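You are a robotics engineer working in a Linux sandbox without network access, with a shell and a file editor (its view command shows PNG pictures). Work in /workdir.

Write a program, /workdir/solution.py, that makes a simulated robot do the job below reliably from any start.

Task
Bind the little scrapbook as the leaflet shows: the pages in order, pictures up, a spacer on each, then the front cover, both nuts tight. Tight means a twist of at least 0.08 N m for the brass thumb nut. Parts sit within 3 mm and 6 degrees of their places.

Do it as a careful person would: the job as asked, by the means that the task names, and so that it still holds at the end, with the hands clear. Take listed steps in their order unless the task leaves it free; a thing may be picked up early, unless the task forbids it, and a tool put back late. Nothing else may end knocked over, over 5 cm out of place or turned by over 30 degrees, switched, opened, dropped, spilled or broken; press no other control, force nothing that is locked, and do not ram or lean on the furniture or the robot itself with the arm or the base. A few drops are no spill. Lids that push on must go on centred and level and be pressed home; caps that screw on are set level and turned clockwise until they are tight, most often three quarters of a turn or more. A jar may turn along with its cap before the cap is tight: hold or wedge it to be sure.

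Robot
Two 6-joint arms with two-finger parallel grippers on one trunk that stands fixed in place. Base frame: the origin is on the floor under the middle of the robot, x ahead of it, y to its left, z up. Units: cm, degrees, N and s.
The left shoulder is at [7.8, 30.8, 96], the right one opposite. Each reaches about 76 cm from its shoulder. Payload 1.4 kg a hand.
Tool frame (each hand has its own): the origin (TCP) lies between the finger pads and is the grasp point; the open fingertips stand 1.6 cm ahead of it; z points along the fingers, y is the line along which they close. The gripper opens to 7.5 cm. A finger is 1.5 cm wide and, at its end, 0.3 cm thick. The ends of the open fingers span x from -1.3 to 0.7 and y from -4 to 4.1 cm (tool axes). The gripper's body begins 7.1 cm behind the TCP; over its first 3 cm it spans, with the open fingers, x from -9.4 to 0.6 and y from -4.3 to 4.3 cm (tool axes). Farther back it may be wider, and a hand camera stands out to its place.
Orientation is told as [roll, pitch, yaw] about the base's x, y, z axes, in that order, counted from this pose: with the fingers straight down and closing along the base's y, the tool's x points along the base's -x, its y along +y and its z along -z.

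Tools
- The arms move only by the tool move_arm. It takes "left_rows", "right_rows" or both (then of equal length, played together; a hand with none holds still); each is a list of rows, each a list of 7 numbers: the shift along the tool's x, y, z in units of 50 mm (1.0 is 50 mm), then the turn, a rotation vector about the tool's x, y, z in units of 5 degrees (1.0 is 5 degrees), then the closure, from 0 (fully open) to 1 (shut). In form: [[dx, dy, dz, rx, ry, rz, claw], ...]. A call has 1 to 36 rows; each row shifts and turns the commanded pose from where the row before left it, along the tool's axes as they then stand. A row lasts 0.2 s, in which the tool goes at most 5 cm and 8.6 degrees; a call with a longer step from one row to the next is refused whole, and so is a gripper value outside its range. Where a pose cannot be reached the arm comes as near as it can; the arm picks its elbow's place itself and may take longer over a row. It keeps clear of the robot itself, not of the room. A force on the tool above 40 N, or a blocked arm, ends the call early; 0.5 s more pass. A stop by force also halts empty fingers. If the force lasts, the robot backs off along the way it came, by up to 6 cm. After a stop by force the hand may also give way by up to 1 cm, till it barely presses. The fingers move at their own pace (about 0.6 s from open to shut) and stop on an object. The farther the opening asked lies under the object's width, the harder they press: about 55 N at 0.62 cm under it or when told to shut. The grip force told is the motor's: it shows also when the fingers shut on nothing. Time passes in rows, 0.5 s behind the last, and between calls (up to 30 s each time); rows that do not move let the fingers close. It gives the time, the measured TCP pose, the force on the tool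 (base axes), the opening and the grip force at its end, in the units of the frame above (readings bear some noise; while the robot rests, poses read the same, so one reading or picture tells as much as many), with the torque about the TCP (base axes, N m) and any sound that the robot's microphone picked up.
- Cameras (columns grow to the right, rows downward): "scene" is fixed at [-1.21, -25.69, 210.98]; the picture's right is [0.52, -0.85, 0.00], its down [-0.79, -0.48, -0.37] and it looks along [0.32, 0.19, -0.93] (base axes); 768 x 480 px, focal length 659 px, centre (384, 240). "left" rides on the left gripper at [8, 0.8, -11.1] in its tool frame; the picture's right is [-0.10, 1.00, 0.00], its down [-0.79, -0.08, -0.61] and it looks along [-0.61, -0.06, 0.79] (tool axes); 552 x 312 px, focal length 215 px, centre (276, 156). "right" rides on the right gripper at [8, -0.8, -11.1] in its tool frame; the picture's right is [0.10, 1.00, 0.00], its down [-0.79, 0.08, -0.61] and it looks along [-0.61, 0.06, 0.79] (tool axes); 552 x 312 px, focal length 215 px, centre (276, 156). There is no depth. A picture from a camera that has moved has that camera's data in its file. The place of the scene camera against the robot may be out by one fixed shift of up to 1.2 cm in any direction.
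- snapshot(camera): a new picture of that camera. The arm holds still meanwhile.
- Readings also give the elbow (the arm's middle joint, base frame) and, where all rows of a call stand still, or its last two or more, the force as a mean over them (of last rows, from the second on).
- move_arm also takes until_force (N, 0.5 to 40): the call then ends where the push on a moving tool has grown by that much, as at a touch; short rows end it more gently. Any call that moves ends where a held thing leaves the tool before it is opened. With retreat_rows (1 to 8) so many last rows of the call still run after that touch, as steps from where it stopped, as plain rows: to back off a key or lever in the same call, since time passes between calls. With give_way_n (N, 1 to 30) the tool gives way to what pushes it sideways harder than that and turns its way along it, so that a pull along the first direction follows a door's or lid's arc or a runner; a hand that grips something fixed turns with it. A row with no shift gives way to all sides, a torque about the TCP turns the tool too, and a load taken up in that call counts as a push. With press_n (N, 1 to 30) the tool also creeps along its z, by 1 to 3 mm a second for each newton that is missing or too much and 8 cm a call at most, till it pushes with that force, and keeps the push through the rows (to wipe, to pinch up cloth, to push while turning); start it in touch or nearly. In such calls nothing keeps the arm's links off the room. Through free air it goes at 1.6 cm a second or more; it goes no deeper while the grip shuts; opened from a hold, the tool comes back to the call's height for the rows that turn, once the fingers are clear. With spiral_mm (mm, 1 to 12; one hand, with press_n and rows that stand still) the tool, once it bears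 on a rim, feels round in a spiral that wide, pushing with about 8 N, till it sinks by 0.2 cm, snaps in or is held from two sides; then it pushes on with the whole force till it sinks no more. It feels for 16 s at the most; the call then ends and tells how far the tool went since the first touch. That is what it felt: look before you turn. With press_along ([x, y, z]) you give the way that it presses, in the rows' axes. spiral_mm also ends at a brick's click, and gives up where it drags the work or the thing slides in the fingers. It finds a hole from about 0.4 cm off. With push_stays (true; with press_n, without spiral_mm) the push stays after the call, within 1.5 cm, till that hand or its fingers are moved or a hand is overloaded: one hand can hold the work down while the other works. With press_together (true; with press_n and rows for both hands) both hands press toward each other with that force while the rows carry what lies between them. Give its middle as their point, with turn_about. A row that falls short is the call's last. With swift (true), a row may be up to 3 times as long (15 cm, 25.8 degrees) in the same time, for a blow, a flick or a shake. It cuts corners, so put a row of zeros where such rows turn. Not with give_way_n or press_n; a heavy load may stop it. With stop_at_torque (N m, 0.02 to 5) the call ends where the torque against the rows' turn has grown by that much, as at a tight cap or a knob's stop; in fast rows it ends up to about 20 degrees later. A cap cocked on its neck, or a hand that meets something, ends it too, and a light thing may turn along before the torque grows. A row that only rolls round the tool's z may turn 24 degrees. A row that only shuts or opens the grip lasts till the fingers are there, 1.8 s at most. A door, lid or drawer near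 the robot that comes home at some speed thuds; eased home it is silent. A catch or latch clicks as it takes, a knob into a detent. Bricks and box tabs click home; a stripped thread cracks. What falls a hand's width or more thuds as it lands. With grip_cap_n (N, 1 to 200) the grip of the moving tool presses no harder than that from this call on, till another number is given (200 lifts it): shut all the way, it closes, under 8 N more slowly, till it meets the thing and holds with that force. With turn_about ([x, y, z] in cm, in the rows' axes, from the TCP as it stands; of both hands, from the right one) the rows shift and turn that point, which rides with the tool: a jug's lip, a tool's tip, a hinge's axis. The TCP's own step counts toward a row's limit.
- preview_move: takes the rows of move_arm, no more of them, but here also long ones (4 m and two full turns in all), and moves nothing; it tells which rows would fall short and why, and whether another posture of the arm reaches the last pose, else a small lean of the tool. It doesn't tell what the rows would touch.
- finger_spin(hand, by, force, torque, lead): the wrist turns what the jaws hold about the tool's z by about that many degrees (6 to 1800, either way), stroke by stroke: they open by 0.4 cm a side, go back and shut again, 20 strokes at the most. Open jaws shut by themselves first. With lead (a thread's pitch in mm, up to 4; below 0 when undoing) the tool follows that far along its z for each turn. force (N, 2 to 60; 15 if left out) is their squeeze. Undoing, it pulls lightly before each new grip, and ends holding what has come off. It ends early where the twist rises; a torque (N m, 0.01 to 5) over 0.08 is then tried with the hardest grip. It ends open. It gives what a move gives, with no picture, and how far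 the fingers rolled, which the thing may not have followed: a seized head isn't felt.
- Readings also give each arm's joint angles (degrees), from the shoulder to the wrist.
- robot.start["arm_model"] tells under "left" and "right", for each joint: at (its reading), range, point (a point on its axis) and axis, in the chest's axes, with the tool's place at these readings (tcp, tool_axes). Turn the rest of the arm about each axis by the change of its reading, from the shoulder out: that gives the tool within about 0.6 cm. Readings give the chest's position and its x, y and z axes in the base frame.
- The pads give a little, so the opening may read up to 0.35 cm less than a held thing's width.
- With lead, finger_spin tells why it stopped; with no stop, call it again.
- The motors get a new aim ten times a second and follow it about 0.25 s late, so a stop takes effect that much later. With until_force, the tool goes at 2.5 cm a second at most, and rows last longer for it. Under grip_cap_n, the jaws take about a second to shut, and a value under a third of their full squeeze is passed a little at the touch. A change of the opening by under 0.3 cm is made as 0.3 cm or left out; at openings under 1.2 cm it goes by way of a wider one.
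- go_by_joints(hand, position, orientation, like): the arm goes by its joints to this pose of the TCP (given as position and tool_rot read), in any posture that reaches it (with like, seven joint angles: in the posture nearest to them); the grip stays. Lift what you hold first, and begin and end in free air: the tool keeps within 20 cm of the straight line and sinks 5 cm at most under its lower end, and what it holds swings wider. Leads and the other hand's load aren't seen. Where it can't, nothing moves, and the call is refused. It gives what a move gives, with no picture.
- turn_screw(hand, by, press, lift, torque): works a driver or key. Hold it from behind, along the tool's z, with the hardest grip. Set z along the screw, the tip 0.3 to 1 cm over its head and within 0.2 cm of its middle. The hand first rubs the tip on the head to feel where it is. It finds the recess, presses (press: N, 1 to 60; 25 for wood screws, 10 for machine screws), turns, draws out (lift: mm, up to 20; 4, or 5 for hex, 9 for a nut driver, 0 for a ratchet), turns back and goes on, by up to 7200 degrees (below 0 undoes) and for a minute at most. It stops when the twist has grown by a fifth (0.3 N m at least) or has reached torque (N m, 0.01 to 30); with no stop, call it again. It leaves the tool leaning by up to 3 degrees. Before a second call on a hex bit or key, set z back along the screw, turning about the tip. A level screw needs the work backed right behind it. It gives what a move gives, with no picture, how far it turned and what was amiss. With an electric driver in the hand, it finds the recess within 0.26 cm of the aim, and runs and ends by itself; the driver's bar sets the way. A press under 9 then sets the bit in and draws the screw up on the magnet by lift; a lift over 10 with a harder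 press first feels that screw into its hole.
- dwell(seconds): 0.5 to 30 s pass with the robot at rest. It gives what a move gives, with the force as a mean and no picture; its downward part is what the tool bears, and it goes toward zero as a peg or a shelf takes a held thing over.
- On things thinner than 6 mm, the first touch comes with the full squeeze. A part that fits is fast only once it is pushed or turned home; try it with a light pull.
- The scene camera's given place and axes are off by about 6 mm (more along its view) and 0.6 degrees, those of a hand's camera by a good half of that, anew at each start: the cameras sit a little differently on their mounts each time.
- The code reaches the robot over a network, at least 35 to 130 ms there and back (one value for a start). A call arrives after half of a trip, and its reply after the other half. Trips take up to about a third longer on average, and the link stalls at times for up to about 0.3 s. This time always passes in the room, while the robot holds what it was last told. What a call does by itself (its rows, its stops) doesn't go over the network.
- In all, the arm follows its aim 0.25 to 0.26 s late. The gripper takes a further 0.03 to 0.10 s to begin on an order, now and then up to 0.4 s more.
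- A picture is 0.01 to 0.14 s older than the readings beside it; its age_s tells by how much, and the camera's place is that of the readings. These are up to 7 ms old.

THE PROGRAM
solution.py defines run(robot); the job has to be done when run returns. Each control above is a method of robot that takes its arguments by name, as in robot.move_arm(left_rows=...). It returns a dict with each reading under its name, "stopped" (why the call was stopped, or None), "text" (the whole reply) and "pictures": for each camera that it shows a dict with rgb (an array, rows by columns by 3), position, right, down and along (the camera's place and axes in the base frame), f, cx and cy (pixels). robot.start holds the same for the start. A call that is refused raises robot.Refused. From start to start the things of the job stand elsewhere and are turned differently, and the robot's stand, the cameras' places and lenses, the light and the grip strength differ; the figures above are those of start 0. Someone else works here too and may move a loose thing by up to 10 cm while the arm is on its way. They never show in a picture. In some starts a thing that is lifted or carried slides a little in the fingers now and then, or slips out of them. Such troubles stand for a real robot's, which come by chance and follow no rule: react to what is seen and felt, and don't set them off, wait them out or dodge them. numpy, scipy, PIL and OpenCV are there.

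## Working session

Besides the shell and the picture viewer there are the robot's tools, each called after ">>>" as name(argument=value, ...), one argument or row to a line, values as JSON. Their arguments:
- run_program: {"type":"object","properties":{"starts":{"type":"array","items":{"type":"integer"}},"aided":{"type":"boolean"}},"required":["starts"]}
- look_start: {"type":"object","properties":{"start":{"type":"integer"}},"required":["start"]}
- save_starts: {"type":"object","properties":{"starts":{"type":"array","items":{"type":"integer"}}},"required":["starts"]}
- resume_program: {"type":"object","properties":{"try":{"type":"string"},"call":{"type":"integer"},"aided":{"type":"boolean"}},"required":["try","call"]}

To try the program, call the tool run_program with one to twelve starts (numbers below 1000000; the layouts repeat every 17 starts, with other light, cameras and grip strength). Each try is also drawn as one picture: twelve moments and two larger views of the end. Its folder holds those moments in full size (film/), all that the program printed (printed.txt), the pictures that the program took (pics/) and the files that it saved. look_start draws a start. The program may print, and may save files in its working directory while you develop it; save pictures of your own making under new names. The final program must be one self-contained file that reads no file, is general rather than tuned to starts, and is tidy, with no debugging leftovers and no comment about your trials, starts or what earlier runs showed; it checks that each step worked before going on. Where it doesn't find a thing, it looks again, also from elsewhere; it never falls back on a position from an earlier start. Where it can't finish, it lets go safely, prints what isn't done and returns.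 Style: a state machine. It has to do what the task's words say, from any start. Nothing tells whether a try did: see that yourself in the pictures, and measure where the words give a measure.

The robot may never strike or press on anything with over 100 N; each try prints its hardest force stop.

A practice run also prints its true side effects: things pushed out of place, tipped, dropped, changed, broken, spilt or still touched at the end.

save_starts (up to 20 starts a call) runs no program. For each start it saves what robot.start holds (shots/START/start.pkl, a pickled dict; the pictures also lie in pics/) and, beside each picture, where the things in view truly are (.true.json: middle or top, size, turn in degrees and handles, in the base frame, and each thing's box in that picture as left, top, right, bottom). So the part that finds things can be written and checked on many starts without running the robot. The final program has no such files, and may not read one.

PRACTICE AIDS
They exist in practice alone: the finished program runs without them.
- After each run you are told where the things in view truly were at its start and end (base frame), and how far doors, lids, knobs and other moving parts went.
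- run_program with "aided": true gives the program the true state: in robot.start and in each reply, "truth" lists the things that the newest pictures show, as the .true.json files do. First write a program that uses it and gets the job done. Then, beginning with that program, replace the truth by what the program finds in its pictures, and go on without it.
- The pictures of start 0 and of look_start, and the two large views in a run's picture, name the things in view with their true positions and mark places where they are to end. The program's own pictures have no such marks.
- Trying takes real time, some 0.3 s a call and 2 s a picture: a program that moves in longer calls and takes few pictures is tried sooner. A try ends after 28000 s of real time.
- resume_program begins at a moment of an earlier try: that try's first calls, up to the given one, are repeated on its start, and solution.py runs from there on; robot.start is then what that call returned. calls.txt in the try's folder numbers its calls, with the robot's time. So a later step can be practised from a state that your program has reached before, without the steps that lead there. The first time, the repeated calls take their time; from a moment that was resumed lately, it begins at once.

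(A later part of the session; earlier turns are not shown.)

```bash
cd /workdir; wc -l src/*.py; ls runs | tail -20
```

```text
    84 src/a_geom.py
    80 src/b_belief.py
   241 src/c_models.py
   262 src/d_vision.py
   246 src/e_arm.py
   362 src/f_scene.py
   236 src/g_plan.py
   545 src/h_job.py
  2056 total
031_start200031
031_start200033
031_start200034
031_start200035
032_start200031
032_start200036
032_start200037
032_start200042
032_start200046
032_start200047
033_start200036
034_start200031
035_start200031
035_start200036
035_start200037
035_start200039
035_start200040
035_start200041
035_start200045
035_start200051
```

```bash
cd /workdir; cat src/h_job.py | head -430
```

```text
# ---------------------------------------------------------------- the job

ORDER = [name for colour in PAGES for name in (colour + ' page', 'spacer')]
ORDER += ['front cover', 'nut', 'nut', 'retightening', 'squaring']
TABLE_SPOTS = ((47, 6), (47, -12), (38, 15), (56, 0), (38, -25))
BOARD_SPOTS = ((-3, 18), (-3, -14), (-3, -33))
OUTER_SPOTS = ((-14, -8), (6, 2), (4, -24), (-14, -32), (2, -46), (-14, 20), (4, 30), (-14, -48))
SQUARING_SQUEEZE, FLAT_SQUEEZE, NUT_SQUEEZE, TIGHT_TWIST = 8, 14, 40, 0.15
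MOST_SETBACKS, MOST_ATTEMPTS, MOST_STROKES = 14, 24, 90


def note(*words):
    pass


class Aim:
    """What the pushes that miss the posts tell: how the hand strays on its way down, and how the pictures err.

    The error is kept as many guesses, spread most along the camera's ray.
    """

    def __init__(self, chance, ray=Z):
        self.guesses = chance.standard_t(4, (1500, 3)) * 0.07 + chance.standard_t(4, (1500, 1)) * 0.17 * ray
        self.weights, self.stray, self.error = np.ones(1500), np.zeros(3), np.zeros(3)

    @staticmethod
    def caught(offsets):
        return np.exp(-(np.hypot(offsets[..., 0], offsets[..., 1]) / 0.12) ** 3)

    def strayed(self, by):
        self.stray = np.clip(0.4 * self.stray + 0.6 * by, -0.12, 0.12)

    def blocked(self, hole):
        """Takes in that a hole has come down on a post's tip, and picks the error that now is the best bet."""
        places = hole - self.error + self.guesses
        self.weights = self.weights ** 0.93 * (1.1 - self.caught(places))
        odds = self.weights * (0.05 + np.exp(-0.5 * ((places[:, 2] - POST_TOP + 0.03) / 0.07) ** 2))
        bets = odds * self.caught(self.guesses[:, None] - self.guesses)
        self.error = np.clip(np.average(self.guesses, axis=0, weights=bets[bets.sum(1).argmax()]), -0.5, 0.5)


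class Job:
    """The state machine: each state does one step, checks it and names the next state."""

    def __init__(self, robot):
        self.robot, self.scene = robot, Scene(robot)
        self.todo, self.setbacks, self.chance = list(ORDER), 0, np.random.default_rng(0)
        self.part = self.arm = self.grip = self.after_pick = self.last_place = self.course = self.sweep = None
        self.aim, self.turned, self.strokes, self.firm_strokes = Aim(self.chance), 0, 0, 0
        self.state = self.start

    def run(self):
        while self.state:
            note('STATE', self.state.__name__, self.part and self.part.name)
            try:
                self.state = self.state()
            except (Setback, self.robot.Refused) as setback:
                note('SETBACK', setback)
                self.setbacks += 1
                if self.setbacks == MOST_SETBACKS:
                    print(f'Giving up: {setback}.')
                self.state = self.recover if self.setbacks < MOST_SETBACKS + 3 else None
        print('Not done: ' + ', '.join(self.todo) if self.todo else 'The scrapbook is bound.')

    # ---- looking

    def look(self):
        """Looks with the working hand, and tells whether the part at hand is seen."""
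        self.scene.look(self.arm, self.part)
        return self.part is None or self.scene.sees(self.part)

    def expect(self, where):
        if not self.look():
            raise Setback(f'the {self.part.name} is not seen {where}')

    def scan(self, spot, distance=32):
        """Looks at a spot for all that is not found yet; after setbacks, from other sides too."""
        scene = self.scene
        spot = spot + self.chance.uniform(-1, 1, 3) * (1, 1, 0) * min(self.setbacks // 2 * 2, 6)
        arms = sorted(scene.arms, key=lambda arm: np.linalg.norm(spot - arm.shoulder), reverse=self.setbacks % 4 == 3)
        views = [(arm, tool) for arm in arms if (tool := plan_view(scene, arm, spot, distance)) is not None]
        if not views:
            return
        arm, tool = views[0]
        self.use(arm)
        arm.travel(tool, TRAVEL_HEIGHT, OPEN)
        view = scene.look(arm) if scene.board_known else scene.find_board(arm.photograph())
        if not scene.board_known:
            return
        scene.review(view)
        if self.part and not self.part.known:
            searches = [scene.search_posts] + [scene.search] * (not self.part.shape.round) + [scene.search_fallen]
            any(search(view, self.part) for search in searches)
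        for part in scene.parts:
            if not part.known:
                scene.search(view, part)
        note('scan', arm.fingers_found, [part.name for part in scene.parts if not part.known])

    @property
    def post(self):
        """The foot of the post for the nut at hand: the one that it sits on, or else the farther free one."""
        if self.part.frame.parent is self.scene.book:
            return HOLES[int(self.part.frame.local[0, 3] > 0)]
        return HOLES[int(not any(nut.bound and nut.frame.local[0, 3] > 0 for nut in self.scene.nuts))]

    def hole_offsets(self):
        """Where the holes of the part at hand are, each told from the foot of its post."""
        place = pose(at=self.aim.error * self.part.held) @ self.scene.in_book(self.part)
        if self.part.shape.round:
            return place[None, :3, 3] - self.post
        return np.array(sorted(apply(place, HOLES), key=lambda hole: hole[0])) - HOLES

    def off_middle(self):
        return self.hole_offsets().mean(0) * (1, 1, 0)

    def holes(self, aside=0):
        """How far the holes miss their posts sideways, and the heights of the lower and the upper one."""
        offsets = self.hole_offsets() + aside
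        note('holes', offsets.mean(0), offsets[:, 2].max() - offsets[:, 2].min(), self.scene.matches.get(self.part), self.arm.reply[self.arm.name + '_contact_force'][2])
        return np.hypot(*offsets[:, :2].T).max(), offsets[:, 2].min(), offsets[:, 2].max()

    def seated(self):
        miss, _, high = self.holes()
        return miss < 0.3 and high < self.scene.stack_top + 0.25 and tilt(self.scene.in_book(self.part)) < 4

    def on_posts(self):
        miss, low, high = self.holes()
        return miss < 0.3 and low < POST_TOP - 0.5 and high < POST_TOP - 0.35

    def threaded(self, within=0.3):
        """Whether the nut at hand may have caught its thread; all the more so if it is not seen well."""
        miss, low, _ = self.holes()
        doubt = 0.3 * (self.scene.matches.get(self.part, 0) < GOOD_MATCH)
        return miss < within + doubt and low < POST_TOP + 0.1 + doubt

    # ---- moving

    def park(self, arm):
        side = np.sign(arm.shoulder[1])
        arm.travel(pose(hand_turn(0, 10), (30, 37 * side, 94)), TRAVEL_HEIGHT + 3)

    def use(self, arm):
        if self.arm not in (None, arm):
            self.park(self.arm)
        self.arm = arm

    def take(self, grip):
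        if grip is None:
            raise Setback(f'no hand can reach for the {self.todo[0]}')
        self.use(grip.arm)
        self.grip = grip

    def lift(self, height=2.6):
        self.arm.shift(height * Z)

    def come_over(self, tool, height, opening=None):
        self.arm.travel(self.arm.within_reach(raised(tool, height)), TRAVEL_HEIGHT, opening)
        self.arm.confirm_aim()

    def come_down(self, frame, hold, hover, tolerance):
        """Lines the hand up over a pose that is told against a frame, then lowers it there."""
        arm = self.arm
        for _ in range(5):
            arm.approach(raised(frame.pose @ hold, hover))
            self.expect('under the hand')
            miss = change_between(arm.pose, raised(frame.pose @ hold, hover))[:3]
            note('hover', miss, self.scene.matches.get(self.part))
            if np.linalg.norm(miss) < tolerance:
                break
        for _ in range(3):
            self.lift(change_between(arm.pose, frame.pose @ hold)[2])
            self.expect('at the hand')
            miss = change_between(arm.pose, frame.pose @ hold)[:3]
            note('down', miss, self.scene.matches.get(self.part))
            if miss[2] > -0.15:
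                break
        if np.linalg.norm(miss) > 0.5:
            raise Setback('the hand does not come down where it should')

    def tool_for(self, height):
        """The tool's pose that has the held part on its course over the posts, at a height."""
        return self.scene.book.pose @ pose(at=height * Z - self.aim.stray - self.aim.error) @ self.course @ inv(self.part.frame.local)

    def plan_course(self):
        scene, hold, obstacles = self.scene, inv(self.part.frame.local), Obstacles(self.scene, self.part)
        if self.part.shape.round:
            ahead = pose(turn(Z, -heading(hold @ pose(FINGERS_DOWN))))
            self.sweep = plan_sweep(scene, obstacles, self.arm, self.post, ahead @ hold, 3)
            cost, self.course = sweep_cost(self.sweep, 0), pose(turn(Z, self.sweep[0]), self.post) @ ahead
        else:
            cost, self.course = plan_threading(scene, obstacles, self.arm, self.part, hold, 0)
        note('course', cost, self.course, self.sweep)
        if cost == np.inf:
            self.after_pick = self.set_down
            raise Setback(f'the posts are out of reach with this grip on the {self.part.name}')

    def align(self, clearance):
        """Brings the held part to a clearance over the posts. Gives its holes' miss sideways and their true clearance."""
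        self.arm.approach(self.tool_for(POST_TOP + clearance))
        self.expect('in the hand')
        miss, low, _ = self.holes(self.aim.stray)
        return miss, low - POST_TOP

    def push_down(self, depth, aside=np.zeros(3)):
        note('push', depth, aside)
        self.arm.shift(self.scene.book.pose[:3, :3] @ aside - depth * Z)
        self.part.loosen(0.02, 2)
        self.look()

    def gauge_nut(self):
        """Pictures tell badly how far a held nut is from the camera; the height at which it meets its post tells it."""
        low, ray = self.holes()[1], unit(self.part.middle - self.arm.camera.pose[:3, 3])
        if not THREAD_START - 0.18 < low < POST_TOP + 0.08 and self.scene.matches.get(self.part, 0) > GOOD_MATCH:
            correction = self.arm.pose[:3, :3].T @ ray * np.clip((POST_TOP - 0.08 - low) / ray[2], -0.65, 0.65)
            self.part.frame.anchor = pose(at=correction) @ self.part.frame.anchor

    def twist(self, degrees, aside=np.zeros(3)):
        """Turns the hand clockwise about the post, pressing lightly. Tells whether the twist rose."""
        arm, axis = self.arm, pose(at=apply(self.scene.book.pose, self.post))
        start = pose(at=self.scene.book.pose[:3, :3] @ aside) @ arm.pose
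        angles = np.linspace(0, degrees, int(abs(degrees) / 7.5) + 2)[1:]
        firm = False
        try:
            arm.glide([raised(axis @ pose(turn(Z, -angle)) @ inv(axis) @ start, -0.7) for angle in angles],
                      grip=NUT_SQUEEZE, stop_at_torque=TIGHT_TWIST)
        except Stopped:
            firm = 'torque' in (arm.reply['stopped'] or '')
            if not firm:
                raise
        if abs(arm.width - 2 * NUT_RADIUS) > 0.3:
            raise Setback('the fingers do not hold the nut')
        self.turned = (heading(start @ inv(arm.pose)) - degrees / 2 + 180) % 360 - 180 + degrees / 2
        note('twist', self.turned, arm.width, firm, arm.reply[arm.name + '_wrist_torque'][2])
        return firm

    def grip_for(self, side, height=0.0):
        """The tool's pose round the nut on its post."""
        return self.scene.book.pose @ pose(turn(Z, side), self.post + (self.part.frame.local[2, 3] + height) * Z) @ self.grip.hold

    def done(self):
        self.todo.pop(0)
        self.part, self.last_place, self.setbacks = None, None, 0
        self.strokes = self.firm_strokes = 0
        return self.choose

    # ---- states: finding and taking a part

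    def start(self):
        for arm in self.scene.arms:
            arm.confirm_aim()
            self.park(arm)
        return self.survey

    def survey(self):
        for spot in TABLE_SPOTS:
            if not self.scene.board_known:
                self.scan(np.array([*spot, BOOK_HEIGHT]))
        if not self.scene.board_known:
            raise Setback('the book is not found')
        for spot in BOARD_SPOTS:
            self.scan(apply(self.scene.board.pose, (*spot, 0)))
        return self.choose

    def choose(self):
        scene = self.scene
        if not self.todo:
            return self.finish
        if self.todo[0] == 'squaring':
            return self.square
        if self.part is None and self.todo[0] == 'retightening':
            self.part, self.firm_strokes = max(scene.nuts, key=lambda nut: nut.frame.local[0, 3]), 1
        elif self.part is None:
            self.part = min((part for part in scene.parts if part.name == self.todo[0] and not part.bound),
                            key=lambda part: (not part.known, not part.level_known, np.linalg.norm(part.frame.local[:2, 3])))
        part = self.part
        if not part.known:
            return self.find
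        self.last_place = part.middle
        if part.frame.parent is scene.book and (part.shape.round or self.seated()):
            return self.reach_nut if part.shape.round else self.check_seat
        grip = plan_nut_grip(scene, part, self.post) if part.shape.round else plan_flat_grip(scene, part)
        self.after_pick = self.carry if grip else self.set_down
        grip = grip or plan_relay_grip(scene, part)
        if grip is None:
            part.forget()
        self.take(grip)
        note('grip', self.arm.name, self.after_pick.__name__, self.grip.hold, self.grip.width, self.grip.opening)
        return self.pick

    def find(self):
        """Looks where the part at hand was last, and then farther and farther round."""
        board, book = self.scene.board.pose, apply(self.scene.book.pose, -3 * Y)
        spots = [book] + [apply(board, (*spot, 0)) for spot in BOARD_SPOTS + OUTER_SPOTS]
        last = book if self.last_place is None else np.r_[self.last_place[:2], BOOK_HEIGHT]
        for index, spot in enumerate([last] + sorted(spots, key=lambda spot: np.linalg.norm(spot - last))):
            self.scan(spot, 32 if index else 26)
            if self.part is None or self.part.known:
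                return self.inspect
        raise Setback(f'the {self.part.name} is not found')

    def inspect(self):
        """Looks from two more sides at a part that is not plainly lying flat, to tell its height."""
        for aside in (-6 * Y, 6 * Y):
            if self.part and self.part.frame.parent is self.scene.board and not self.part.level_known:
                self.scan(self.part.middle + aside, 24)
        return self.choose

    def pick(self):
        scene, arm, part, grip = self.scene, self.arm, self.part, self.grip
        self.come_over(part.pose @ grip.hold, 4, grip.opening)
        view = scene.look(arm, part)
        if not scene.confirm(view, part):
            raise Setback(f'the {part.name} does not lie as it seemed to')
        self.come_down(part.frame, grip.hold, 1.3, 0.16 if part.shape.round else 0.22)
        arm.grip(NUT_SQUEEZE if part.shape.round else FLAT_SQUEEZE)
        closing = np.abs(part.frame.parent.pose[:3, :3].T @ arm.pose[:3, 1])
        part.frame.loosen(0.15 * closing + (0.02, 0.02, 0), 0 if part.shape.round else (0.5, 0.5, 2))
        self.look()
        note('shut', arm.width, arm.reply[arm.name + '_finger_force'], part.frame.local, scene.matches.get(part))
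        if abs(arm.width - grip.width) > 0.4:
            part.forget()
            raise Setback(f'the fingers did not close on the {part.name}')
        part.frame.hand_to(arm)
        part.frame.anchor = pose(at=-apply(part.frame.local, grip.hold[:3, 3])[1] * Y) @ part.frame.anchor
        part.level_known, self.aim = False, Aim(self.chance)
        if not part.shape.round and self.on_posts():
            return self.lower
        self.lift()
        self.expect('in the hand')
        note('lifted', arm.width, inv(part.frame.local) @ inv(grip.hold), scene.matches.get(part))
        return self.after_pick

    def set_down(self):
        """Lays the held part on a free place, to take it anew. A nut is turned toward upright on the way."""
        scene, arm, part = self.scene, self.arm, self.part
        grip = self.grip._replace(hold=inv(part.frame.local))
        cost, tool = plan_set_down(scene, Obstacles(scene, part), part, grip)
        if tool is None:
            raise Setback(f'there is no place for the {part.name}')
        hold = inv(scene.board.pose) @ tool
        note('set down', cost, hold @ inv(grip.hold))
        self.come_over(tool, 2)
        for _ in range(2):
            arm.approach(raised(scene.board.pose @ hold, 0.6))
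            self.look()
        self.lift(change_between(arm.pose, scene.board.pose @ hold)[2])
        arm.release(min(grip.width + 1.4, OPEN))
        self.last_place = part.middle
        part.forget()
        self.lift()
        self.setbacks += 1
        return self.find if self.setbacks < MOST_SETBACKS else self.finish

    def carry(self):
        self.plan_course()
        self.come_over(self.tool_for(POST_TOP), 2)
        if self.part.shape.round:
            self.part.shape = CROWN
        self.expect('in the hand')
        self.plan_course()
        return self.set_nut if self.part.shape.round else self.thread

    # ---- states: flat parts

    def thread(self):
        planned, eye = self.part.frame.local, apply(inv(self.scene.book.pose) @ self.tool_for(POST_TOP), self.arm.camera.local[:3, 3])
        self.aim = Aim(self.chance, unit(POST_TOP * Z - eye))
        for attempt in range(MOST_ATTEMPTS):
            if tilt(inv(planned) @ self.part.frame.local) > 6:
                raise Setback(f'the {self.part.name} has tipped in the fingers')
            miss, clearance = self.align(0.35)
            if miss > 0.08 + 0.005 * min(attempt, 10) or not 0.03 < clearance < 0.6:
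                continue
            before = self.off_middle()
            self.push_down(clearance + 0.9)
            miss, low, _ = self.holes()
            if miss < 0.2 and not self.on_posts() and not POST_TOP - 0.15 < low < POST_TOP + 0.1:
                self.push_down(0.6)
            if self.on_posts():
                return self.lower
            self.aim.strayed(self.off_middle() - before)
            self.aim.blocked(min(self.hole_offsets(), key=lambda hole: hole[2]))
            note('aim', self.aim.stray, self.aim.error)
        raise Setback(f'the {self.part.name} does not go on the posts')

    def lower(self):
        """Lets the part go just over the stack, and if it can be, past the posts' shoulders, on which it might hang."""
        scene, part = self.scene, self.part
        goal = np.clip(POST_SHOULDER - 0.35, scene.stack_top + 0.25, scene.stack_top + 0.6)
        if self.holes()[1] > goal + 0.1:
            self.push_down(self.holes()[1] - goal, -self.off_middle())
        if self.holes()[1] > max(goal, POST_SHOULDER) + 0.4:
            raise Setback(f'the {part.name} does not slide down the posts')
        half = 180 * round(heading(scene.in_book(part)) / 180)
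        self.arm.release(OPEN)
        part.frame.put(scene.book, pose(turn(Z, half), scene.stack_top * Z), spread((0.05, 0.05, 0.08), 1))
        self.lift()
        return self.check_seat

    def check_seat(self):
        scene, part = self.scene, self.part
        self.last_place = part.middle
        scene.shake_book()
        view = scene.look(self.arm, part)
        if not (scene.sees(part) and scene.coloured(view, part, 0.05) and self.seated()):
            part.forget()
            raise Setback(f'the {part.name} does not lie on the stack')
        place = part.frame.local
        note('released', place, scene.matches.get(part))
        part.frame.put(scene.book, pose(turn(Z, heading(place)), (*place[:2, 3], scene.stack_top)), spread(0.03, (0.3, 0.3, 0.6)))
        part.bound = True
        return self.done()

    def square(self):
        """The holes leave the pages some play: a light pinch on their long sides lines them all up."""
        scene, front = self.scene, self.scene.stack[-1]
        self.take(plan_squaring(scene, 0.65 + 0.12 * (self.setbacks % 3)))
        self.come_over(scene.book.pose @ self.grip.hold, 4, OPEN)
        self.look()
        self.come_down(scene.book, self.grip.hold, 2.4, 0.2)
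        self.arm.grip(SQUARING_SQUEEZE)
        closed = abs(self.arm.width - self.grip.width) < 0.3
        note('pinch', self.arm.width)
        self.arm.release(OPEN)
        self.lift(4)
        for part in scene.stack:
            part.frame.put(scene.book, pose(turn(Z, 180 * round(heading(part.frame.local) / 180)), part.frame.local[2, 3] * Z),
                           spread((0.04, 0.04, 0.03), (0.3, 0.3, 1.2)))
        scene.shake_book()
        scene.look(self.arm, front)
```

```bash
cd /workdir; sed -n 430,545p src/h_job.py; cat src/e_arm.py
```

```text
        scene.look(self.arm, front)
        note('squared', scene.book.local, front.frame.local, scene.matches.get(front))
        if not closed or not scene.sees(front) or abs(apply(inv(scene.book.pose), front.middle)[0]) > 0.15:
            raise Setback('the stack is not squared')
        return self.done()

    # ---- states: nuts

    def set_nut(self):
        """The thread catches as soon as the nut meets the post; lifting it after that would lift the book."""
        for attempt in range(MOST_ATTEMPTS):
            miss, clearance = self.align(0.6)
            if not self.threaded() and (miss > 0.06 + 0.005 * min(attempt, 10) or clearance > 0.8):
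                continue
            before = self.off_middle()
            self.push_down(POST_TOP + clearance - THREAD_START + 0.6)
            if self.holes()[1] > POST_TOP + 0.08:
                self.push_down(0.6)
            self.aim.strayed(self.off_middle() - before)
            self.gauge_nut()
            if self.threaded(0.5):
                return self.start_thread
        raise Setback('the nut does not come over its post')

    def start_thread(self):
        nut, post = self.part, self.post
        self.twist(self.sweep[0] - self.sweep[1], -self.off_middle())
        self.scene.shake_book()
        self.look()
        if self.holes()[0] > 0.35:
            self.twist(-self.turned)
            raise Setback('the nut has not caught its thread')
        self.arm.release(NUT_OPENING)
        nut.frame.put(self.scene.book, pose(at=post + THREAD_START * Z), spread((0.02, 0.02, 0.05), (1, 1, 0)))
        self.lift()
        return self.reach_nut

    def reach_nut(self):
        scene, nut = self.scene, self.part
        nut.bound, self.last_place = True, nut.middle
        scene.shake_book()
        grip, self.sweep = plan_strokes(scene, nut, self.post)
        self.take(grip)
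        note('strokes', self.arm.name, self.sweep, tilt(grip.hold @ pose(FINGERS_DOWN)), nut.frame.local)
        self.come_over(self.grip_for(self.sweep[0] - 30), 2, NUT_OPENING)
        if not self.look():
            nut.forget()
            raise Setback('the nut is not on its post')
        self.arm.approach(self.grip_for(self.sweep[0] - 30, 1.2))
        return self.regrip

    def regrip(self):
        arm, first = self.arm, self.sweep[0]
        for attempt in range(8):
            now = heading(inv(self.scene.book.pose) @ arm.pose @ inv(self.grip.hold))
            back = [first - 10, first - 20] * int(now > first - 20)
            sides = np.r_[back, np.linspace(min(now, first - 20), first, int(max(first - now, 20) / 7.5) + 2)[1:]]
            arm.glide([self.grip_for(side, 0.3 * min(1, (first - side) / 25)) for side in sides])
            self.look()
            miss = change_between(self.grip_for(first), arm.pose)[:3]
            note('back', miss, self.part.frame.local[:3, 3], self.scene.matches.get(self.part))
            if np.hypot(*miss[:2]) < min(0.18 + 0.07 * attempt, 0.4) and abs(miss[2]) < min(0.22 + 0.03 * attempt, 0.32):
                return self.stroke
        raise Setback('the fingers do not come round the nut')

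    def stroke(self):
        arm, nut = self.arm, self.part
        firm = self.twist(self.sweep[0] - self.sweep[1])
        arm.release(NUT_OPENING)
        arm.confirm_aim(after_rows=120)
        self.strokes += 1
        self.firm_strokes = 0 if not firm else 1 if self.turned > 30 else self.firm_strokes + 1
        nut.frame.anchor = raised(nut.frame.anchor, -THREAD_PITCH * self.turned / 360)
        nut.frame.loosen((0, 0, 0.01), 0)
        self.scene.shake_book()
        if self.firm_strokes >= 2:
            return self.check_tight
        if self.strokes > MOST_STROKES:
            raise Setback('the nut does not come tight')
        return self.regrip

    def check_tight(self):
        self.lift()
        self.part.frame.loosen((0, 0, 0.1), 0)
        self.expect('on its post')
        note('tight', self.strokes)
        if self.holes()[1] > self.scene.stack_top + 0.25:
            raise Setback('the nut is firm but not down on the cover')
        return self.done()

    # ---- states: ending and recovering

    def finish(self):
        if self.arm:
            self.park(self.arm)

    def recover(self):
        """Gets the hand into free air. A part that it still holds is tried again or set down; one that is gone is sought."""
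        arm, part, giving_up = self.arm, self.part, self.setbacks >= MOST_SETBACKS
        if arm is None:
            return None if giving_up else self.start
        arm.play([arm.aim])
        if (part and part.held and arm.opening == 0 and abs(arm.width - self.grip.width) < 0.4
                and not (part.shape.round and self.threaded()) and self.setbacks <= MOST_SETBACKS):
            arm.rise(TRAVEL_HEIGHT)
            return self.after_pick if self.setbacks % 3 and not giving_up and self.look() else self.set_down
        if part and part.held:
            self.last_place = part.middle
            part.forget()
        arm.play([arm.joints + arm.droop], [arm.opening or min(arm.width + 1.4, OPEN)])
        arm.rise(TRAVEL_HEIGHT)
        return self.finish if giving_up else self.find if self.scene.board_known else self.survey


def run(robot):
    Job(robot).run()
# ---------------------------------------------------------------- arms
# Joints here: swing, shoulder, elbow, wrist pitch, wrist side, roll.

SHOULDERS = dict(left=np.array([6.0, 30.0, 96.0]), right=np.array([6.0, -30.0, 96.0]))
SHOULDER_OUT, UPPER_ARM, FOREARM, STRAIGHT_ELBOW, WRIST_LINK = 2.0, 26.4, 25.224, 13.76, 7.4
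WRIST_TO_TCP = np.array([4.4, 0, 16.6])
JOINT_LOW, JOINT_HIGH = np.array([-110, -40, 18, -87.5, -85, -117.5]), np.array([110, 110, 150, 87.5, 85, 117.5])
INWARD_SWING = 68
FRICTION = np.array([0.25, 1.0, 0.7, 0.9, 0.5, 0.5])
LEAST_STROKE = np.array([1.2, 2.8, 2.5, 2.5, 1.8, 1.8])
SLACK = spread(0.22, 0.35)
ROW_UNITS = spread(5, 5)
OPEN = 7.5


def tool_at(shoulder, joints):
    swing, upper, elbow, wrist, side, roll = joints
    pitch = 180 - upper - elbow - wrist
    links, angles = [UPPER_ARM, FOREARM, WRIST_LINK], np.radians([upper, upper + elbow - STRAIGHT_ELBOW, 180 - pitch])
    plane = turn(Z, swing)
    rot = plane @ turn(Y, -pitch) @ turn(X, side) @ turn(Z, roll) @ FINGERS_DOWN
    return pose(rot, shoulder + plane @ (SHOULDER_OUT + links @ np.sin(angles), 0, links @ np.cos(angles))
                + rot @ WRIST_TO_TCP)


def joints_at(shoulder, tool):
    """The joint angles for a pose of the tool. Beyond reach, the elbow's angle falls below straight."""
    wrist = tool[:3, 3] - tool[:3, :3] @ WRIST_TO_TCP - shoulder
    swing = np.degrees(np.arctan2(wrist[1], wrist[0]))
    rot = turn(Z, -swing) @ tool[:3, :3] @ FINGERS_DOWN
    pitch, side, roll = np.arctan2(-rot[0, 2], rot[2, 2]), np.arcsin(-rot[1, 2]), np.arctan2(rot[1, 0], rot[1, 1])
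    out = np.hypot(*wrist[:2]) - SHOULDER_OUT - WRIST_LINK * np.sin(pitch)
    up = wrist[2] + WRIST_LINK * np.cos(pitch)
    cosine = (out ** 2 + up ** 2 - UPPER_ARM ** 2 - FOREARM ** 2) / (2 * UPPER_ARM * FOREARM)
    bend = np.arccos(max(cosine, -1)) if cosine < 1 else 1 - cosine
    upper = np.arctan2(out, up) - np.arctan2(FOREARM * np.sin(bend), UPPER_ARM + FOREARM * np.cos(bend))
    upper, bend, pitch, side, roll = np.degrees([upper, bend, pitch, side, roll])
    elbow = bend + STRAIGHT_ELBOW
    return np.array([swing, upper, elbow, 180 - pitch - upper - elbow, side, roll])


def joint_room(joints):
    """The degrees that the joints have to spare. For the stretched arm, each cm to spare counts as four."""
    return min((joints - JOINT_LOW).min(), (JOINT_HIGH - joints).min(), 26 * np.radians(joints[2] - STRAIGHT_ELBOW) ** 2)


class Setback(Exception):
    """A step did not work."""


class Stopped(Setback):
    """A move ended early."""


class Arm:
    """One arm. As a frame it is where the tool truly is: the readings plus their estimated errors."""

    def __init__(self, robot, belief, name):
        self.robot, self.belief, self.name, self.shoulder = robot, belief, name, SHOULDERS[name]
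        self.offsets, self.slack = belief.add([1.0, 1.5, 2.0, 3.0, 3.0, 3.0]), belief.add(SLACK)
        self.joints = self.aim = self.goal = self.command = self.rows_unconfirmed = self.reply = self.held_width = None
        self.droop, self.practice, self.opening, self.fingers_found = np.zeros(6), 0, OPEN, False
        self.take_reply(robot.start)
        self.lose_aim()
        mount = inv(tool_at(self.shoulder, self.joints)) @ told_pose(robot.start['pictures'][name])
        self.camera = Frame(belief, self, mount, spread(0.22, 0.35))
        self.camera.loosen(0.45 * Z, 0, mount[:3, :3])
        self.fingers = [Body('finger', finger_shape(side), self) for side in (-1, 1)]
        self.palm = Body('palm', palm_shape(), self)

    @property
    def pose(self):
        return self.pose_for(self.joints)

    def pose_for(self, joints):
        return nudge(tool_at(self.shoulder, joints + self.belief.mean[self.offsets]), self.belief.mean[self.slack])

    def joints_for(self, tool):
        return joints_at(self.shoulder, nudge(tool, -self.belief.mean[self.slack])) - self.belief.mean[self.offsets]

    def room(self, tool):
        """How many degrees the joints have to spare at a pose; below zero it is out of reach or too near the trunk."""
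        joints = self.joints_for(tool)
        return min(joint_room(joints), joint_room(joints_at(self.shoulder, tool)), INWARD_SWING + np.sign(self.shoulder[1]) * joints[0])

    def motion(self, point):
        here, rows = self.pose, np.zeros((6, len(self.belief.mean)))
        rows[:, self.slack] = np.eye(6)
        for index, step in enumerate(np.eye(6) * 0.01):
            change = (self.pose_for(self.joints + step) - here) / 0.01
            spin = change[:3, :3] @ here[:3, :3].T
            rows[:, self.offsets.start + index] = *change[:3, 3], spin[2, 1], spin[0, 2], spin[1, 0]
        return carried_to(point - here[:3, 3]) @ rows

    @property
    def width(self):
        return self.reply[self.name + '_width']

    def covers(self):
        """The bodies of the hand, as they stand now."""
        for side, finger in zip((-1, 1), self.fingers):
            finger.offset = pose(at=side * self.width / 2 * Y)
        return [*self.fingers, self.palm]

    def take_reading(self, tool):
        if self.joints is not None:
            change = change_between(tool_at(self.shoulder, self.joints), tool)
            moved = np.linalg.norm(change * (1, 1, 1, 20, 20, 20))
            self.belief.fade(self.slack, np.exp(-moved / 40 - min(moved, 0.3) / 4), SLACK)
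        self.joints = joints_at(self.shoulder, tool)

    def take_reply(self, reply):
        self.reply = reply
        rot = Rotation.from_euler('xyz', reply[self.name + '_tool_rot'], degrees=True).as_matrix()
        self.take_reading(pose(rot @ FINGERS_DOWN, reply[self.name + '_position']))

    def photograph(self):
        picture = self.robot.snapshot(camera=self.name)['pictures'][self.name]
        self.take_reading(told_pose(picture) @ inv(self.camera.anchor))
        if self.goal is not None:
            self.learn_droop()
        return View(picture, self.camera)

    def learn_droop(self):
        """Corrects later aims by how far the joints have stayed off their goal; the more tries at a place, the less."""
        self.practice += 1
        self.droop = np.clip(self.droop + max(0.3, 0.7 / self.practice) * (self.goal - self.joints), -4.5, 4.5)
        self.goal = None

    def lose_aim(self):
        """At the start and after a stop, the arm's aim is only known to lie near where it stands."""
        self.aim, self.command, self.rows_unconfirmed = self.joints, tool_at(self.shoulder, self.joints), np.inf

    def confirm_aim(self, after_rows=0):
        """Gives the aim as an absolute pose, since rows add up with small errors. For free air only."""
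        if self.rows_unconfirmed <= after_rows:
            return
        angles = Rotation.from_matrix(self.command[:3, :3] @ FINGERS_DOWN).as_euler('xyz', degrees=True)
        try:
            self.take_reply(self.robot.go_by_joints(
                hand=self.name, position=self.command[:3, 3].tolist(), orientation=angles.tolist(),
                like=list(self.reply[self.name + '_joint angles'])))
        except self.robot.Refused:
            return
        self.rows_unconfirmed = 0
        self.check_hold()

    def play(self, aims, openings=None, **options):
        """Moves through joint aims, a row for each, or more rows where a step is too long for one."""
        rows, self.goal = [], None
        for aim, self.opening in zip(np.clip(aims, JOINT_LOW, JOINT_HIGH), openings or [self.opening] * len(aims)):
            change = change_between(self.command, tool_at(self.shoulder, aim))
            count = int(max(np.linalg.norm(change[:3]) / 4, np.degrees(np.linalg.norm(change[3:])) / 8.2)) + 1
            for share in np.arange(1, count + 1) / count:
                tool = tool_at(self.shoulder, self.aim + share * (aim - self.aim))
                row = np.round(change_between(np.eye(4), inv(self.command) @ tool) / ROW_UNITS, 3) * (aim != self.aim).any()
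                self.command = self.command @ nudge(np.eye(4), row * ROW_UNITS)
                rows.append([*row.tolist(), float(1 - self.opening / OPEN)])
            self.aim = aim
        self.rows_unconfirmed += len(rows)
        for first in range(0, len(rows), 36):
            self.take_reply(self.robot.move_arm(**{self.name + '_rows': rows[first:first + 36]}, **options))
            stopped = self.reply['stopped'] or 'out of reach' in self.reply['text'] and 'out of reach'
            if stopped:
                self.lose_aim()
            if stopped == 'out of reach':
                self.confirm_aim()
            self.check_hold()
            if stopped:
                raise Stopped(f'the {self.name} arm stopped: {stopped}')

    def check_hold(self):
        """Opens at once when a held thing is gone, lest the fingers shut on something else."""
        if self.opening > 0:
            self.held_width = None
        elif self.held_width is None:
            self.held_width = self.width
        elif self.width < self.held_width - 0.4 or self.reply[self.name + '_finger_force'] < 1.5:
            self.play([self.aim], [min(self.held_width + 1.4, OPEN)])
            raise Setback(f'the {self.name} hand has lost its hold')

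    def grip(self, force):
        self.play([self.aim], [0], grip_cap_n=force)

    def release(self, opening):
        """Stops pressing on what the hand holds, then opens."""
        self.play([self.joints + self.droop] * 2, [self.opening, opening])

    def within_reach(self, tool):
        """The pose, drawn toward the shoulder as far as the elbow needs it."""
        inward = unit((self.shoulder - tool[:3, 3]) * (1, 1, 0))
        while min(self.joints_for(tool)[2], joints_at(self.shoulder, tool)[2]) < JOINT_LOW[2] + 4:
            tool = pose(at=0.2 * inward) @ tool
        return tool

    def route(self, start, end, step):
        """Joint angles along a straight way of the TCP."""
        first, last = self.joints_for(start), self.joints_for(end)
        change = change_between(start, end)
        count = int(max(np.linalg.norm(change[:3]) / step, np.abs(last - first)[5] / 7)) + 1
        return [self.joints_for(self.within_reach(pose(self.pose_for(first + share * (last - first))[:3, :3],
                                                       start[:3, 3] + share * change[:3])))
                for share in np.arange(1, count + 1) / count]

    def travel(self, tool, height, opening=None):
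        """Goes to a pose, with the TCP no lower than height between the way up and the way down."""
        here = self.pose
        up, over = (self.within_reach(raised(end, max(0, height - end[2, 3]))) for end in (here, tool))
        route = self.route(here, up, 1.5) + self.route(up, over, 3.0) + self.route(over, tool, 1.5)
        self.droop, self.practice = np.clip(self.droop, -2, 2), 0
        self.play([joints + self.droop for joints in route], opening and [opening] * len(route))

    def rise(self, height):
        """Goes straight up to a height, if it is lower."""
        self.travel(self.within_reach(raised(self.pose, max(0, height - self.pose[2, 3]))), 0)
        self.confirm_aim()

    def approach(self, tool):
        """Backs off and comes down on a pose, always in the same way, so that the joints' friction repeats."""
        if self.room(tool) < -1:
            raise Setback(f'a pose is beyond the {self.name} arm')
        goal = self.joints_for(tool)
        stroke = goal - self.joints_for(self.within_reach(raised(tool, 2.0)))
        way = np.where(stroke < -0.05, -1, 1)
        stroke = way * np.maximum(np.abs(stroke), LEAST_STROKE)
        aim = goal + self.droop + way * FRICTION
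        self.play([aim - share * stroke for share in (0.5, 1, *np.linspace(1, 0, 9) ** 2)])
        self.goal = goal

    def glide(self, tools, grip=None, **options):
        """Follows a smooth way, each joint aimed ahead by its friction. With grip, the fingers shut first."""
        goals = np.array([self.joints] + [self.joints_for(tool) for tool in tools])
        aims = list(goals[1:] + self.droop + np.clip(np.diff(goals, axis=0) / 0.15, -1, 1) * FRICTION)
        if grip:
            self.play([self.aim] + aims, [0] * len(goals), grip_cap_n=grip, **options)
        else:
            self.play(aims, **options)
            self.goal = goals[-1]

    def shift(self, by):
        """Adds a small shift, told in base axes, to the present aim."""
        here = self.pose
        start = self.joints_for(here)
        self.play([self.aim + self.joints_for(pose(at=share * by) @ here) - start for share in (0.25, 0.5, 0.75, 1)])
```

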